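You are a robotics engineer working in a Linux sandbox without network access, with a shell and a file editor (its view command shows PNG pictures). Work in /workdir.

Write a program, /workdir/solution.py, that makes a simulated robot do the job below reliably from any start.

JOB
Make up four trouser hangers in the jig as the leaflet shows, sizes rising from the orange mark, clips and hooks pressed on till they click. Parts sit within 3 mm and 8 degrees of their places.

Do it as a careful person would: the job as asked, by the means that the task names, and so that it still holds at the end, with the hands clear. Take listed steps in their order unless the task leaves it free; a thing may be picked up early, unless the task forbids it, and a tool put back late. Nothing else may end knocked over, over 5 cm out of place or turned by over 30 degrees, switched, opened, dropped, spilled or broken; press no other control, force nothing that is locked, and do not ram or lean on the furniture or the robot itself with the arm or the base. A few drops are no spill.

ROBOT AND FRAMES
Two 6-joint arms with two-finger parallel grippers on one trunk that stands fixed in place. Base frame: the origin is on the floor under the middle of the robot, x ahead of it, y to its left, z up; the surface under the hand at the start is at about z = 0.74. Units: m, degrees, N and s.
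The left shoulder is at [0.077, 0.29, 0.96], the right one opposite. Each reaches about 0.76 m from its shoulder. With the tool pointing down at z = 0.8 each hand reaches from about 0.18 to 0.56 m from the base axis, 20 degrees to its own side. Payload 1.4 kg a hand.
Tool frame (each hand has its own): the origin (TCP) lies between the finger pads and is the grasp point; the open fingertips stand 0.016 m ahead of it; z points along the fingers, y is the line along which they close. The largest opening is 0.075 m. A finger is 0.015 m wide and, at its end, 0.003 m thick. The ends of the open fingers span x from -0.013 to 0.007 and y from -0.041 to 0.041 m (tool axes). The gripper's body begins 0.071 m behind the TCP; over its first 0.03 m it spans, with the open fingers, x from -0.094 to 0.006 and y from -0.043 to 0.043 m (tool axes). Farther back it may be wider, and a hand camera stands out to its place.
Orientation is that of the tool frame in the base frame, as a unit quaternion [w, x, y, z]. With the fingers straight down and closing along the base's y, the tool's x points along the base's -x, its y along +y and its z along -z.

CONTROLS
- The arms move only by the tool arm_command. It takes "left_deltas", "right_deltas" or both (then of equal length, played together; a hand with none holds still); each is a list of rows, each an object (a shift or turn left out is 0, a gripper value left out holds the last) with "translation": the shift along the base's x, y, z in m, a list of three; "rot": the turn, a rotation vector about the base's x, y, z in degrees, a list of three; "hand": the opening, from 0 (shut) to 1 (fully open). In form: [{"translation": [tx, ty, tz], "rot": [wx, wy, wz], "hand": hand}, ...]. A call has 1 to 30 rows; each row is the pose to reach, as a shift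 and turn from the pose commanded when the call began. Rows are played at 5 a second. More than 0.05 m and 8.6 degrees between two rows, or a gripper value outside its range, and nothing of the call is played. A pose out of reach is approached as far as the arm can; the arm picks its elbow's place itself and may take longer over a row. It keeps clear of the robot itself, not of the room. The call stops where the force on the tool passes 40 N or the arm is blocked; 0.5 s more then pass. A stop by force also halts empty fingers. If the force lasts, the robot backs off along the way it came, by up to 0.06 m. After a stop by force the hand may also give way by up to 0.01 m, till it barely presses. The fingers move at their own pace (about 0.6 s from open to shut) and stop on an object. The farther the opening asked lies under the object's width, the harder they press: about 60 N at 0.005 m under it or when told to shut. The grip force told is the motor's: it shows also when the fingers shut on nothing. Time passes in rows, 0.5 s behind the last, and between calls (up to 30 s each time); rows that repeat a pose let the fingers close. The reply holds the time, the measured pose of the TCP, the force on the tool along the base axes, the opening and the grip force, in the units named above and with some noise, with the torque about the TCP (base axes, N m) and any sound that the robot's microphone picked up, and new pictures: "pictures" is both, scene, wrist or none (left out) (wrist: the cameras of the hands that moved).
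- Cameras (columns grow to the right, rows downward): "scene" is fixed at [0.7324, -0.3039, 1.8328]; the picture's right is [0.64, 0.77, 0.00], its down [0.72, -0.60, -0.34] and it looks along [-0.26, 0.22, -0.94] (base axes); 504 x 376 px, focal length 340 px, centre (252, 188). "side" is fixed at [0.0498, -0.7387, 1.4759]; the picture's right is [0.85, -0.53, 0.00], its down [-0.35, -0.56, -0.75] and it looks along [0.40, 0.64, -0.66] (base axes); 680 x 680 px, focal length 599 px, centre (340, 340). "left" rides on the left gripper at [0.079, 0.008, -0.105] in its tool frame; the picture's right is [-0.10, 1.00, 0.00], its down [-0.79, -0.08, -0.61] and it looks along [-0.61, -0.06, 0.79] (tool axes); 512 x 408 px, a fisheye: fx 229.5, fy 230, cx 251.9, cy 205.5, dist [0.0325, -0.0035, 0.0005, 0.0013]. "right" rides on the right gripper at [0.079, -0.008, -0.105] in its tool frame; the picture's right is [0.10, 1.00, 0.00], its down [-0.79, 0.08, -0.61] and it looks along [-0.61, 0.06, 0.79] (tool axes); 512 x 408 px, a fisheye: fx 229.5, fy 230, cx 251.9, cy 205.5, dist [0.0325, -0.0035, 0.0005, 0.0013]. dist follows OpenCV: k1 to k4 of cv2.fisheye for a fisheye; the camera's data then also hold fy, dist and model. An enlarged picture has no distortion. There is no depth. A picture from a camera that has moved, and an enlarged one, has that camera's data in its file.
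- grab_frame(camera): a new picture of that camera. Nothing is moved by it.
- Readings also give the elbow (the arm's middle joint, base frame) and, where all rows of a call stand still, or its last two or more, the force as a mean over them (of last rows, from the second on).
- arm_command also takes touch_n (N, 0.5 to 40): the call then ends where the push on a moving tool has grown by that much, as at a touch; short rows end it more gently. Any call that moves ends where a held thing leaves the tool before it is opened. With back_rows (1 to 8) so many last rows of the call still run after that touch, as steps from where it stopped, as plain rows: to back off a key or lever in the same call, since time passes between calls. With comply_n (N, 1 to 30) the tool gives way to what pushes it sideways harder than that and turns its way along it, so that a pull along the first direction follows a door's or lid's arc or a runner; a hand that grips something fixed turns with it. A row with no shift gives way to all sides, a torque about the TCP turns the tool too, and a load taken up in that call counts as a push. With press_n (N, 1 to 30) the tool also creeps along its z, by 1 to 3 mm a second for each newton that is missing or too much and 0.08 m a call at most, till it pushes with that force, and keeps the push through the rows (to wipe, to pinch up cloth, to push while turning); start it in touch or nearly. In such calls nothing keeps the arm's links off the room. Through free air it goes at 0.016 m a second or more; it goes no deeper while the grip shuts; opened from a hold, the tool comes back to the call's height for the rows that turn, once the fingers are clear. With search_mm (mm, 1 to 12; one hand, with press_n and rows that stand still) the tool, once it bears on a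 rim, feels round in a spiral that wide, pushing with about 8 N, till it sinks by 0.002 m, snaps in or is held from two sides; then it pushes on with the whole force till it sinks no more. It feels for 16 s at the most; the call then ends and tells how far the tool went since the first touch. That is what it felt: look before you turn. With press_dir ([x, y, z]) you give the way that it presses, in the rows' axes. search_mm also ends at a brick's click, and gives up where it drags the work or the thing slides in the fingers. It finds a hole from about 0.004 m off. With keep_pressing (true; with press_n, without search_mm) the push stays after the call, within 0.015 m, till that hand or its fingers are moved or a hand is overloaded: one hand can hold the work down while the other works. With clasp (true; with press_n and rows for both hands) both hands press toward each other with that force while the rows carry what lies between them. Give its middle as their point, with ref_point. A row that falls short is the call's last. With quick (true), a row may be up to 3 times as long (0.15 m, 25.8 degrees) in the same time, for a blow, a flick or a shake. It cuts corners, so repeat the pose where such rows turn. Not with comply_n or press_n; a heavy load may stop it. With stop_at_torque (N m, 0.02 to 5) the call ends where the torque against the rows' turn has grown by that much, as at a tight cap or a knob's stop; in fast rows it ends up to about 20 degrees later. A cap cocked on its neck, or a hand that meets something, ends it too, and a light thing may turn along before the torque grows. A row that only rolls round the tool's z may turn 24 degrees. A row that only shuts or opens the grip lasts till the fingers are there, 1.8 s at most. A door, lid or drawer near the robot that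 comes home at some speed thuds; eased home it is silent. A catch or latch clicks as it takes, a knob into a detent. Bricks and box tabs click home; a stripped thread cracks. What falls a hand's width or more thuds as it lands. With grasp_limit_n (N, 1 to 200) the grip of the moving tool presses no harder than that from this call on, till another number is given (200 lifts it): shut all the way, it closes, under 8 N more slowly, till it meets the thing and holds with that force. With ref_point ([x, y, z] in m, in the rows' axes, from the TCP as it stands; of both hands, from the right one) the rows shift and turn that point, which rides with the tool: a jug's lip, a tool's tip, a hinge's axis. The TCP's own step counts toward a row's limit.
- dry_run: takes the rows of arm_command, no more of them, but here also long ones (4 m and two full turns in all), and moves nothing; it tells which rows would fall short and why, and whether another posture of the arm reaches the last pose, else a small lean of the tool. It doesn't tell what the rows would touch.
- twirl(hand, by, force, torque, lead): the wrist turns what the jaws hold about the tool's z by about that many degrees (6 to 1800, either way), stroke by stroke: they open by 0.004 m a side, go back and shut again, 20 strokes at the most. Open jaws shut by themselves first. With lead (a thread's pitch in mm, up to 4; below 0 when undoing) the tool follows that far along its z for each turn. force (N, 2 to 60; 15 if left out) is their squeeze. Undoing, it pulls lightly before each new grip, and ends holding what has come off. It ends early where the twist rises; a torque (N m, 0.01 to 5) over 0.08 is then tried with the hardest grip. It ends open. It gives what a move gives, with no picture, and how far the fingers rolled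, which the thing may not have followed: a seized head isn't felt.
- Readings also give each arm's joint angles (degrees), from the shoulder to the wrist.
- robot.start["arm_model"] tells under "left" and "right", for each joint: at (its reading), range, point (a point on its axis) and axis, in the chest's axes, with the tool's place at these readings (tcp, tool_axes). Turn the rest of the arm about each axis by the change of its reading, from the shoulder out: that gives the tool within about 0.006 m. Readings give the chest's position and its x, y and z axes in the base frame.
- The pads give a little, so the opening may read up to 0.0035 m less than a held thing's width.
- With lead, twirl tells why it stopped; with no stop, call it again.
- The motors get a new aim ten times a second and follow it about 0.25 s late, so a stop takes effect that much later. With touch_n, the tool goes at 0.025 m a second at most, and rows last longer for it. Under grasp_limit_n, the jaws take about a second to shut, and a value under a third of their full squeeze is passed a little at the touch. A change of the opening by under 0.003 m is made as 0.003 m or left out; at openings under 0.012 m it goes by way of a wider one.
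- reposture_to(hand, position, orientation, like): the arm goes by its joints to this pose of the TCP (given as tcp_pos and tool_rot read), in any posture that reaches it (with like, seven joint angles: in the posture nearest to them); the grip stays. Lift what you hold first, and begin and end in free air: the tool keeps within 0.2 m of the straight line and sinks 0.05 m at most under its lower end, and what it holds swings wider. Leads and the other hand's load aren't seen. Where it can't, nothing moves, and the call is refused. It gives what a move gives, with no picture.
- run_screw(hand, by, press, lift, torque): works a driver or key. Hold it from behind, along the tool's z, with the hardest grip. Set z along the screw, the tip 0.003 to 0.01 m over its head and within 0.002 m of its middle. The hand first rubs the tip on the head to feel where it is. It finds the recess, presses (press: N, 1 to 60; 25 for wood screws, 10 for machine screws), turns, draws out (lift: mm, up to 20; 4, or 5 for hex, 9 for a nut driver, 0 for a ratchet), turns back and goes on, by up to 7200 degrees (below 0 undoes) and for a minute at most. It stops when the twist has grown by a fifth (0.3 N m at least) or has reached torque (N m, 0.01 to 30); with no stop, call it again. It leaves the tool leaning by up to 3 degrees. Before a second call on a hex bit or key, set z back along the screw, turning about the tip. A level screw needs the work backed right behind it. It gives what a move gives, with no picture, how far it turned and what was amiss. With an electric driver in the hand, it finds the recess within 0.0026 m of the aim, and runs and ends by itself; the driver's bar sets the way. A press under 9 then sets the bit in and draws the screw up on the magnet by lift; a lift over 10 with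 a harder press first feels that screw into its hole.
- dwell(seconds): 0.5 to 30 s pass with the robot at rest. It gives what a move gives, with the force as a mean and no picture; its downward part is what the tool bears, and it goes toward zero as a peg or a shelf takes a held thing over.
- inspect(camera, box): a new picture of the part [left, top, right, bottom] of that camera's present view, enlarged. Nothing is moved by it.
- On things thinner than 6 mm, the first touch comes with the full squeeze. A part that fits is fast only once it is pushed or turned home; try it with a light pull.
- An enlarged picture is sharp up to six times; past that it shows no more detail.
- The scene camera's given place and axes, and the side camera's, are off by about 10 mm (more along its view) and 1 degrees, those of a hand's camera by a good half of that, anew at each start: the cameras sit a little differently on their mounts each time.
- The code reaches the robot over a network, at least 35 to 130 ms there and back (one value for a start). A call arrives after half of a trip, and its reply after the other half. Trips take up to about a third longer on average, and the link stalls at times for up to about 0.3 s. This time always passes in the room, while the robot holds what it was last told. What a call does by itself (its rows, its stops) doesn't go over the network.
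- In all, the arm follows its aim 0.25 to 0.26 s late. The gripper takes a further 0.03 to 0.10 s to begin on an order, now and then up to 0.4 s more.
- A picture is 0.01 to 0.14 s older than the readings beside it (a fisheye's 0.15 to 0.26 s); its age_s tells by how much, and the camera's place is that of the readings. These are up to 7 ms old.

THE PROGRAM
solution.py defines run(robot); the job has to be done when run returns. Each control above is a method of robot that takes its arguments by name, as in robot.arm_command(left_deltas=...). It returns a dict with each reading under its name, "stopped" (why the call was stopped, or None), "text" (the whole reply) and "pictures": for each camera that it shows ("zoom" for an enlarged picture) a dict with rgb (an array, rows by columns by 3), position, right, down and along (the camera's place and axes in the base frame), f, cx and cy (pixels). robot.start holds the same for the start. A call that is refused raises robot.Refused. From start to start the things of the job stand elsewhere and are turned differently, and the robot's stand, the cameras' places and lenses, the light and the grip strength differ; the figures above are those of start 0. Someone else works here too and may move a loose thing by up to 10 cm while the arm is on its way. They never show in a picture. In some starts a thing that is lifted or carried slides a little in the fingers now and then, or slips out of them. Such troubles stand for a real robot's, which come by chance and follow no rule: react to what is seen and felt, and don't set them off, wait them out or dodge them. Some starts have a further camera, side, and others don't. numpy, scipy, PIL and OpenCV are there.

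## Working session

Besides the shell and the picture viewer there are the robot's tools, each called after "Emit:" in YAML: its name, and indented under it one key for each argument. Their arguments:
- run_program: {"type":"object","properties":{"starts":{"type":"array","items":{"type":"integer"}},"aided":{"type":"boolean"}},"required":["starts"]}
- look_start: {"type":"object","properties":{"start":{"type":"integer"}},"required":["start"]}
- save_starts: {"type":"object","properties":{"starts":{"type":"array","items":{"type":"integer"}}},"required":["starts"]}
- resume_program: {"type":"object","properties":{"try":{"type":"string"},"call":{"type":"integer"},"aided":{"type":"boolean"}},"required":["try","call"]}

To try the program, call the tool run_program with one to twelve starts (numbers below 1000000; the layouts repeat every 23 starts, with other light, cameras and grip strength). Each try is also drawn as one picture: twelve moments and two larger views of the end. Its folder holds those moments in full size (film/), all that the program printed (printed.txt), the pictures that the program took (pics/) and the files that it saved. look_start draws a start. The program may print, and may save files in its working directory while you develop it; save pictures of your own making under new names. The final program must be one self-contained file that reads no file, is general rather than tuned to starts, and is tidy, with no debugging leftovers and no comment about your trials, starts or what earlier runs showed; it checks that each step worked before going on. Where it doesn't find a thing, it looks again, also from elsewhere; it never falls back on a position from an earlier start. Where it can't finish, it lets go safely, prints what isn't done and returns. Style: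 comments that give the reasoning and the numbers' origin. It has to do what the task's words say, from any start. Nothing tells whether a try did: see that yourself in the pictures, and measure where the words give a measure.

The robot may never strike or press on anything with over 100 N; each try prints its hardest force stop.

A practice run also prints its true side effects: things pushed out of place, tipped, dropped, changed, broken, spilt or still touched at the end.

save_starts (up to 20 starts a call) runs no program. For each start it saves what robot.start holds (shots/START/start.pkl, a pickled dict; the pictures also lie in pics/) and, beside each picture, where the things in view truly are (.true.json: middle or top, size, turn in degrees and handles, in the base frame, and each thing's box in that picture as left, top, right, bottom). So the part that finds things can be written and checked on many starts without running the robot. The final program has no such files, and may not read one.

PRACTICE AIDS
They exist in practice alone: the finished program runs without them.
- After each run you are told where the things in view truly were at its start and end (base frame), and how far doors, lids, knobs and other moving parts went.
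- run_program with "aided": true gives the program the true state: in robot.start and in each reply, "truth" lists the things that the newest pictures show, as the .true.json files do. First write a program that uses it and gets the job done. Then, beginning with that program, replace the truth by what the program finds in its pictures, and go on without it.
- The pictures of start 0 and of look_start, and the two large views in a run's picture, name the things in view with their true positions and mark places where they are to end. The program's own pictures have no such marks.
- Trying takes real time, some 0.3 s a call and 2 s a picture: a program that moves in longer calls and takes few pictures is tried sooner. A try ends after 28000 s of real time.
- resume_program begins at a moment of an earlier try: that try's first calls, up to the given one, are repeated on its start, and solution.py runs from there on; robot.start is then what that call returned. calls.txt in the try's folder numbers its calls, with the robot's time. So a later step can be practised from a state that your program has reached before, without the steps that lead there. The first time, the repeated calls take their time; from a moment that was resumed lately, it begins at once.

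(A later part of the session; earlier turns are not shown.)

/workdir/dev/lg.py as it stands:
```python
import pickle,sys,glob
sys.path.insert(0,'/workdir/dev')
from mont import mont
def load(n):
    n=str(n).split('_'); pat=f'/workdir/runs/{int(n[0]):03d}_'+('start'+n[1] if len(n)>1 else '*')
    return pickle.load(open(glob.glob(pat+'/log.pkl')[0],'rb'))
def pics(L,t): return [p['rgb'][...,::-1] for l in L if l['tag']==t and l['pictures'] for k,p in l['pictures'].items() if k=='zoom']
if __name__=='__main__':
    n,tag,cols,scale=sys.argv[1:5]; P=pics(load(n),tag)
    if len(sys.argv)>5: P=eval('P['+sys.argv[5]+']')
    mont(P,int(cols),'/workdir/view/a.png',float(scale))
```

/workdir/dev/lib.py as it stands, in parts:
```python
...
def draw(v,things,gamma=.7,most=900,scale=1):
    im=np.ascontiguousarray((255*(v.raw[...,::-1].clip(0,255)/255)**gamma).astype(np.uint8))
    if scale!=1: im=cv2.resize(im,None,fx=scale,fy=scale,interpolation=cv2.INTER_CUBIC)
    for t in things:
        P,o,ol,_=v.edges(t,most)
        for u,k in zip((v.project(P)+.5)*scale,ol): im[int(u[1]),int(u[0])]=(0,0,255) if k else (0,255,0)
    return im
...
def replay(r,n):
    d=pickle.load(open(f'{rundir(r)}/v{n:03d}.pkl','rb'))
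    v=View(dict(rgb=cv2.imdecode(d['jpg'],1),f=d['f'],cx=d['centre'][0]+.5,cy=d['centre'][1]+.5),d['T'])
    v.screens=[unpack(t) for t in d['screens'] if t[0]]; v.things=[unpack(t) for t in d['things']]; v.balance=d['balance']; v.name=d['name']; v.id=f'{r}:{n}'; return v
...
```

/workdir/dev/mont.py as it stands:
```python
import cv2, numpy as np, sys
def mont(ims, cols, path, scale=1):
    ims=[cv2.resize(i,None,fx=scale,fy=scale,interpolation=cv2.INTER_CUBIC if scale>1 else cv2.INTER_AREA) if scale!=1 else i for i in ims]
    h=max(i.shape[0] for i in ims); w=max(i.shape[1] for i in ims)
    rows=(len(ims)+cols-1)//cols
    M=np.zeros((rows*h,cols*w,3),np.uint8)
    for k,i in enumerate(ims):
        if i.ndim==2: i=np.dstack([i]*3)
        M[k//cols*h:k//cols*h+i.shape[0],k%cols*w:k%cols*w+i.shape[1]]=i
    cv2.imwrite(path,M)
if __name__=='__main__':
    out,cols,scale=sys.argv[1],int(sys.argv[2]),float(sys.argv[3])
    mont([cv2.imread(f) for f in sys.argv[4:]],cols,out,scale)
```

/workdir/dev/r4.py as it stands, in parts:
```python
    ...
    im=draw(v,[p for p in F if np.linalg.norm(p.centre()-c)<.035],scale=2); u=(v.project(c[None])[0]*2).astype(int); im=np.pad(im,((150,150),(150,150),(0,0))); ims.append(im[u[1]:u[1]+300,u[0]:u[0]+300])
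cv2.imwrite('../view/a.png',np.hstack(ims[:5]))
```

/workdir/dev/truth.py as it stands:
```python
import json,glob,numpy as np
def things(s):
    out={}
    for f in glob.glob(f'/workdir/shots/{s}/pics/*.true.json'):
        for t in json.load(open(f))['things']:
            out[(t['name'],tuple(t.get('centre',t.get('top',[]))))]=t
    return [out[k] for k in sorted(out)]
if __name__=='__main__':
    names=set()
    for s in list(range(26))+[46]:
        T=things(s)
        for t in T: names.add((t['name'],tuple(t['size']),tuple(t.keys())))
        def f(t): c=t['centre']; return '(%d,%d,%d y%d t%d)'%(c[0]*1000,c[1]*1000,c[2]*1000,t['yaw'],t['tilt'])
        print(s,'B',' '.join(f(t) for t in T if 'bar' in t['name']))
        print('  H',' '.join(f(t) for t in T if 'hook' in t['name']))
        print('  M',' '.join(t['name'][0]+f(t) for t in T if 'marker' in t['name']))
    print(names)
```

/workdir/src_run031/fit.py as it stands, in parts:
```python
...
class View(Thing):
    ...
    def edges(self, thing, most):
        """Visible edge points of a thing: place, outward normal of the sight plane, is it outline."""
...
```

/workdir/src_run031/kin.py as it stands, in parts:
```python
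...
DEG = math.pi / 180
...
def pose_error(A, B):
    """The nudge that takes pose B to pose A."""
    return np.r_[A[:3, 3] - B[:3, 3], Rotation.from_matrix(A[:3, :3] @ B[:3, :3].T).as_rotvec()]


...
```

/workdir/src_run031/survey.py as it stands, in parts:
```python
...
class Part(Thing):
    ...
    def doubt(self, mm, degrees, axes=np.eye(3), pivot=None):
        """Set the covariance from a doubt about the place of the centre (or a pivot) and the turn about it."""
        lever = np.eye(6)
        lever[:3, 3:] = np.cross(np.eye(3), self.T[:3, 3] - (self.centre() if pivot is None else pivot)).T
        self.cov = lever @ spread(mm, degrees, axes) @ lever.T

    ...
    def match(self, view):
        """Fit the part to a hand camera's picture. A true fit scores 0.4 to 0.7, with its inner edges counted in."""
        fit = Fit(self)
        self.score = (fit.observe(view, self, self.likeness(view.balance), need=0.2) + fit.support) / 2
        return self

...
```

```bash
cd /workdir && sed -n 175,325p src/survey.py; grep -h "NOTE swung" -B1 runs/02[89]_*/out.txt runs/03*/out.txt | grep -v "^--" | cut -c1-70 | paste - - | head -50
```

```text
# Clips and hooks may also stand in their holders on the board.
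CLIPS.stands = [pose(None, (x / 1000, y / 1000, 0)) for x, y in PEGS]
HOOKS.stands = [pose(rz(yaw * DEG), (x / 1000, y / 1000, 0.002)) for x, y in SOCKETS for yaw in range(0, 360, 30)]


def table_balance(top, jig):
    """Channel gains that make the table just beside the board grey."""
    local = apply(inv(jig), top.ground[::4, ::4])
    outside = np.maximum(np.abs(local[..., 0] + 0.02) - 0.17, np.abs(local[..., 1]) - 0.43)
    colours = top.rgb[::4, ::4][(outside > 0.01) & (outside < 0.035) & top.covered[::4, ::4]] + 1
    return np.median(colours[:, 1:2] / colours, axis=0)


def skin(pieces, spacing):
    """Points all over the faces of convex pieces, about so far apart."""
    points = []
    for corners in pieces:
        for triangle in corners[ConvexHull(corners).simplices]:
            sides = np.linalg.norm(np.roll(triangle, 1, 0) - np.roll(triangle, 2, 0), axis=1)
            a, b, c = np.roll(triangle, -np.argmax(sides), 0)
            u, v = np.meshgrid(*(np.linspace(0, 1, int(np.linalg.norm(p - a) / spacing * 1.3) + 2) for p in (b, c)))
            points.append(a + np.c_[u.ravel(), v.ravel()][(u + v).ravel() < 1.0001] @ [b - a, c - a])
    points = np.vstack([*pieces, *points])
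    return points[np.unique(np.rint(points / spacing) @ [1, 1e4, 1e8], return_index=True)[1]]


for each in KINDS:
    each.skin = skin(each.shape.pieces, 0.0015)
    each.coarse = skin(each.shape.pieces, 0.004)


class Part(Thing):
    def __init__(self, kind, T, cov=None):
        super().__init__(kind.shape, T, cov)
        self.kind, self.score, self.hidden, self.troubles = kind, 0.0, 0.0, 0

    def centre(self):
        return apply(self.T, self.kind.centre)

    def doubt(self, mm, degrees, axes=np.eye(3), pivot=None):
        """Set the covariance from a doubt about the place of the centre (or a pivot) and the turn about it."""
        lever = np.eye(6)
        lever[:3, 3:] = np.cross(np.eye(3), self.T[:3, 3] - (self.centre() if pivot is None else pivot)).T
        self.cov = lever @ spread(mm, degrees, axes) @ lever.T

    def let_rest(self, jig):
        """Tilt and lower the part as its weight would, on the ground under it."""
        centre = self.centre()
        points = apply(self.T, self.kind.coarse)
        slopes = np.linspace(-1, 1, 25) * np.abs(np.linspace(-1, 1, 25)) * 0.3
        slopes = np.array([(a, b) for a in slopes for b in slopes])
        lift = ((ground(jig, points) - points[:, 2]) - slopes @ (points - centre)[:, :2].T).max(1)
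        k = np.argmin(lift + 0.001 * np.linalg.norm(slopes, axis=1))
        self.T = pose(rot([slopes[k, 1], -slopes[k, 0], 0]), centre + [0, 0, lift[k]]) @ pose(None, -centre) @ self.T

    def likeness(self, balance):
        """A function that tells how well the colours within and beyond an edge suit this part's outline."""
        def coloured(inside, outside):
            # Gloss pales a marker's colour toward its rim, so only the change across the edge counts.
            change = sum(w * (a - b) for w, a, b in zip(self.kind.hue, tints(inside), tints(outside)))
            return 0.1 + 0.9 * ramp(change, -0.02, 0.1)

        def grey(inside, outside):
            within, beyond = (colour_share(self.kind.name, rgb * balance) for rgb in (inside, outside))
            return 0.1 + 0.9 * ramp(within - beyond, -0.5, 0) * ramp(within, 0, 0.5)

        return darker_inside if self.shape is CLIP else coloured if self.shape is MARKER else grey

    def match(self, view):
        """Fit the part to a hand camera's picture. A true fit scores 0.4 to 0.7, with its inner edges counted in."""
        fit = Fit(self)
        self.score = (fit.observe(view, self, self.likeness(view.balance), need=0.2) + fit.support) / 2
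        return self

    def adopt(self, fitted, view):
        self.T, self.cov, self.score = fitted.T, fitted.cov, fitted.score
        if self.shape is MARKER and print_upright(view, self) < -0.1:
            say('NOTE flipped', self.kind.name)  #D
            self.T = self.flipped()

    def flipped(self):
        return turned(self.T, rot(math.pi * self.T[:3, 0]), apply(self.T, (0, 0, 0.028 if self.shape is CLIP else 0.008)))


def label(size):
    """The print on a third of a marker's wall, unrolled at 4 pixels a millimetre: a digit and a Y, 8 mm high."""
    band = np.zeros((56, 92), np.float32)
    for sign, left, width in ((str(size), 0, 24), ('Y', 26, 29)):
        big = cv2.putText(np.zeros((140, 140), np.uint8), sign, (20, 115), cv2.FONT_HERSHEY_SIMPLEX, 4, 255, 4)
        big = cv2.dilate(big, np.ones((11, 11), np.uint8))
        x, y, w, h = cv2.boundingRect(big)
        band[12:44, left:left + width] = cv2.resize(big[y:y + h, x:x + w], (width, 32), interpolation=cv2.INTER_AREA)
    return cv2.GaussianBlur(np.tile(band, 3), (0, 0), 1)


for each, size, hue in zip(MARKERS, (2, 4, 6, 8), ((-0.3, 1), (-1, 0.3), (-0.7, -0.7), (1, -0.2))):
    each.label, each.hue = label(size), hue


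def print_upright(view, marker):
    """Some 0.2 to 0.4 if a marker's print is the way up that it is thought to be, as much below zero if it is not."""
    eye = apply(inv(marker.T), view.T[:3, 3]) - marker.kind.centre
    if abs(unit(eye)[2]) > 0.88:
        return 0.0
    turn, z = np.meshgrid(math.atan2(eye[1], eye[0]) + np.arange(-44, 44) / 44, np.arange(55.5, 8, -1) / 4000)
    points = apply(marker.T, np.dstack([0.011 * np.cos(turn), 0.011 * np.sin(turn), z]))
    if view.hidden(points[::4, ::4].reshape(-1, 3)).mean() > 0.2 or not view.inside(view.project(points)).all():
        return 0.0
    light = np.log(view.sample(view.raw, view.project(points)) + 6)
    # The print is black on yellow and white on the other colours.
    ink = -light.max(2) if marker.kind is MARKERS[0] else light.min(2)
    ink = (ink - np.percentile(ink, 10, axis=0)).astype(np.float32)
    up, down = (cv2.matchTemplate(marker.kind.label, a.copy(), cv2.TM_CCOEFF_NORMED).max() for a in (ink, ink[::-1, ::-1]))
    return float(up - down) * (max(up, down) > 0.6)


def overlap(a, b):
    """The share of part a that takes the same place as part b. Heights, which are less sure, count little."""
    if np.linalg.norm(a.centre() - b.centre()) > 0.25:
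        return 0
    first, second = (apply(p.T, p.kind.coarse) * [1, 1, 0.15] for p in (a, b))
    return np.mean(cKDTree(second).query(first)[0] < 0.003)


def find_parts(top, jig, wanted, allowed, most=30):
    """The parts of the wanted kinds that a view from above may show, the likeliest first."""
    found = []
    for kind in wanted:
        for score, T in candidates(top, kind, allowed, 4 if kind.count == 1 else most):
            part = Part(kind, T)
            seen = part.centre()
            part.let_rest(jig)
            sight = seen - top.T[:3, 3]
            part.T[:2, 3] += sight[:2] * (part.centre()[2] - seen[2]) / sight[2]
            part.doubt((2, 2, 1), (1, 1, 1) if kind is BARS else (4, 4, 3))
            part.score = math.sqrt(score * Fit(part).observe(top, part, part.likeness(top.balance), need=0.2))
            found.append(part)
        for T in kind.stands:
            part = Part(kind, jig @ T, spread((2, 2, 1), (1.5, 1.5, 10)))
            if top.inside(top.project(apply(part.T, kind.shape.corners))).all():
                part.score = 0.85 * Fit(part).observe(top, part, part.likeness(top.balance), need=0.2)
                found.append(part)
    kept = []
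    for part in sorted(found, key=lambda p: -p.score):
        if all(overlap(part, other) < 0.2 for other in kept):
            kept.append(part)
    return kept

c92 p25 held bar [25 26] [0.2 -0 -0.3] [0.4 -0.1 0.3]	c93 p26 NOTE swung 33 [-20 2.5 6.8 2.4 32.6 5.5]
c75 p22 held bar [36 39] [-0 0.1 -0.1] [1.1 -0.3 -2.4]	c76 p23 NOTE swung 45 [-16 0.3 4.6 6.2 31.4 17.3]
c81 p26 held bar [34 35] [-0 0 0.3] [0 0.1 0.2]	c82 p27 NOTE swung 38 [-1.5 -1.3 3.9 0.9 6.5 -3.4]
c127 p28 held bar [23 26] [5.1 -1.5 1.3] [2 -8.4 3.8]	c128 p29 NOTE swung 49 [16 -4.9 2.9 -5.6 -30.7 -19.9]
c132 p31 held bar [36 38] [-0.6 0.2 0.2] [-1 -0.5 -0.7]	c133 p32 NOTE swung 38 [0.3 -0 -0 -0.2 -1.1 -0.2]
c194 p48 held bar [37 37] [1.1 -0.1 0.6] [-0.3 -0.2 -0.3]	c195 p49 NOTE swung 35 [-0.3 -0.1 0.2 0.2 0 0.3]
c568 p122 held clip [38 37] [-0.5 0.2 -0.3] [0.3 0.2 0.2]	c569 p123 NOTE swung 50 [36.3 1.5 17.6 2 -47.6 0.6]
c576 p127 held clip [37 40] [2.3 -2.5 -3.2] [0.1 0 0]	c577 p128 NOTE swung 54 [-26 -22.6 17.3 -31.1 11.7 -31.3]
c302 p64 held clip [33 32] [-0.3 -1.2 -0.3] [1.5 -0.1 -0.5]	c303 p65 NOTE swung 46 [-0.1 -3.2 -5.5 -5.5 -0.3 2.9]
c314 p67 held clip [34 34] [1.2 -1.4 -0.6] [0.2 -0.3 2.1]	c315 p68 NOTE swung 39 [0.1 0.7 0.3 0.5 0.8 0.3]
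c137 p35 held bar [35 36] [0.1 -0.9 -2.6] [0 1.2 -0.4]	c138 p36 NOTE swung 48 [8.4 31.3 34.4 -105.4 21.6 8.6]
c486 p106 held clip [38 39] [0.4 4.5 0.5] [-2.9 0.1 -0.5]	c487 p107 NOTE swung 52 [-0.8 -2.1 1.2 -7.1 0.4 -3.9]
c18 p4 held clip [0 0] [0 0 0] [0 0 0]	c19 p5 NOTE swung 0 [3.8 0.4 6.9 4.7 -71.8 1.7]
c75 p20 held clip [29 39] [0.7 -2 3.7] [2.1 -0.3 2.3]	c76 p21 NOTE swung 39 [-4 3.2 -7.3 -2 -12.4 -3.8]
c371 p82 held clip [34 34] [-0.3 -0.4 0.1] [-0.7 -0 0.6]	c372 p83 NOTE swung 47 [29 -24.6 -41.1 -60.5 -7 -38.8]
c477 p115 held clip [33 39] [-1.3 -1.3 0.5] [0.1 0.1 0.4]	c478 p116 NOTE swung 62 [-39.4 -1.9 -34.9 -39.5 42.4 42]
c278 p67 held clip [33 35] [1.8 -2.4 -2.9] [-1.8 0.1 -0.4]	c279 p68 NOTE swung 40 [0.9 -0.5 2.5 22 24.1 -1.1]
c283 p70 held clip [28 9] [0.6 0.9 1] [-3 -0.8 1.9]	c284 p71 NOTE swung 41 [-0.2 -2.4 -1.9 -32 -6.4 6.8]
c793 p170 held hook [5 27] [0 0 0] [0 0 0]	c794 p171 NOTE swung 48 [-12.9 10.5 -13 9.2 27.1 11.4]
c862 p184 held hook [31 32] [-0.5 -1.4 -0.2] [-1.3 1.6 -0.7]	c863 p185 NOTE swung 61 [-40.2 -70.2 112.2 99.9 40.4 61.6]
c452 p95 held clip [34 11] [-2.3 -2.2 -3] [-3.4 2.9 0.1]	c453 p96 NOTE swung 35 [0.4 0.5 -0.5 0.3 -0.4 -0.1]
```

```bash
cd /workdir && cat > dev/f1.py <<'EOF'
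exec(open('lib.py').read())
say=lambda *a,**k:0
ims=[]
for d in sorted(glob.glob('../runs/02[9]_start*')+glob.glob('../runs/03[01]_start*')):
    if not os.path.isdir(d): continue
    r=d.split('/')[-1][1:].replace('start','')
    for l in open(d+'/out.txt'):
        if 'NOTE swung' in l:
            n=int(l.split()[1][1:]); v=replay(r,n); h=replay(r,n-1).things[0]; w=v.things[0]; o=[]
            for T in (h.T,w.T):
                p=Part(h.kind,T); p.doubt(1,2); p.match(v); o.append((round(p.score*100),len(v.edges(p,2000)[0])))
            print(r,n,h.kind.name,o,round(np.linalg.norm(pose_error(w.T,h.T)[3:])/DEG))
            if np.linalg.norm(pose_error(w.T,h.T)[3:])>15*DEG:
                im=cv2.resize(draw(v,[w]),(400,400)); cv2.putText(im,f'{r}:{n}',(5,20),0,.6,(255,0,255),2); ims.append(im)
ims+= [ims[0]*0]*(-len(ims)%4)
cv2.imwrite('../view/a.png',np.vstack([np.hstack(ims[k:k+4]) for k in range(0,len(ims),4)]))
EOF
cd dev; python3 f1.py
```

```text
29_102 26 bar [(32, 843), (35, 761)] 33
29_104 23 bar [(40, 863), (43, 786)] 36
29_104 27 bar [(37, 793), (40, 848)] 7
29_104 29 bar [(27, 765), (54, 866)] 33
29_104 32 bar [(36, 863), (38, 865)] 1
29_104 49 bar [(32, 901), (35, 904)] 0
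29_104 123 clip [(39, 397), (50, 211)] 48
29_104 128 clip [(39, 215), (54, 397)] 46
29_107 65 clip [(34, 527), (48, 434)] 6
29_107 68 clip [(38, 427), (35, 427)] 1
29_96 36 bar [(40, 554), (47, 567)] 108
29_96 107 clip [(32, 491), (52, 538)] 8
30_101 5 clip [(0, 487), (0, 552)] 72
31_117 21 clip [(36, 225), (38, 355)] 14
31_118 83 clip [(32, 384), (46, 189)] 72
31_118 116 clip [(35, 173), (59, 379)] 72
31_120 68 clip [(33, 373), (39, 219)] 33
31_120 71 clip [(31, 260), (35, 582)] 30
31_122 171 hook [(4, 364), (47, 376)] 31
31_122 185 hook [(25, 157), (63, 143)] 124
31_123 96 clip [(33, 365), (33, 373)] 1
```

View /workdir/view/a.png

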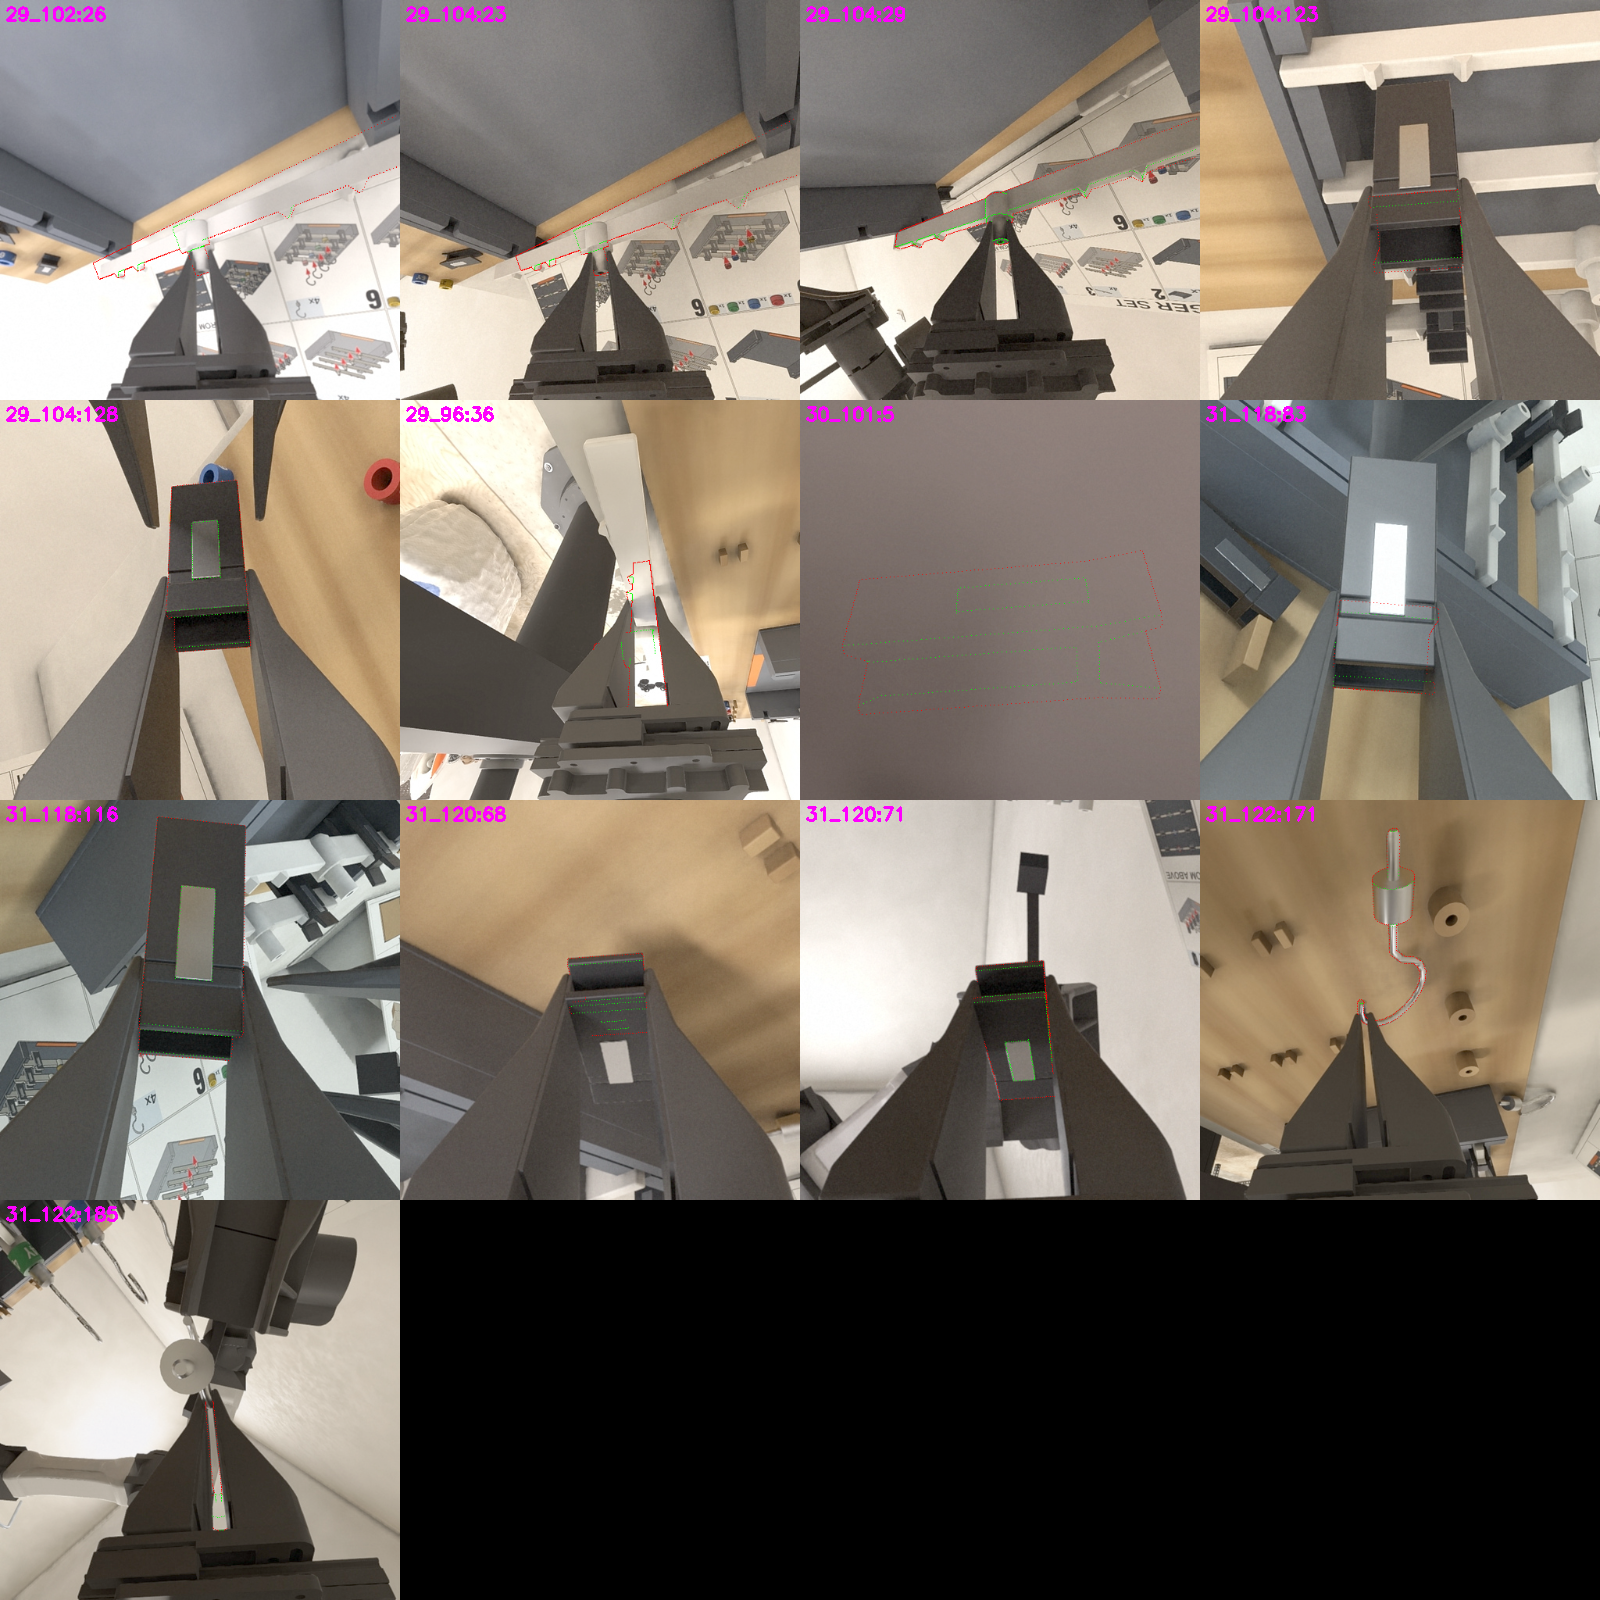

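```bash
cd /workdir; ls; wc -l src/*.py
```

```text
build.sh
dev
exp
pics
runs
shots
solution.py
src
src_ctx2
src_ctx4a
src_ctx4b
src_ctx5a
src_ctx6a
src_run031
start0
view
   245 src/arm.py
   323 src/cell.py
   247 src/fit.py
   181 src/job.py
   155 src/kin.py
   345 src/main.py
    79 src/parts.py
   337 src/plan.py
   163 src/route.py
   322 src/survey.py
  2397 total
```

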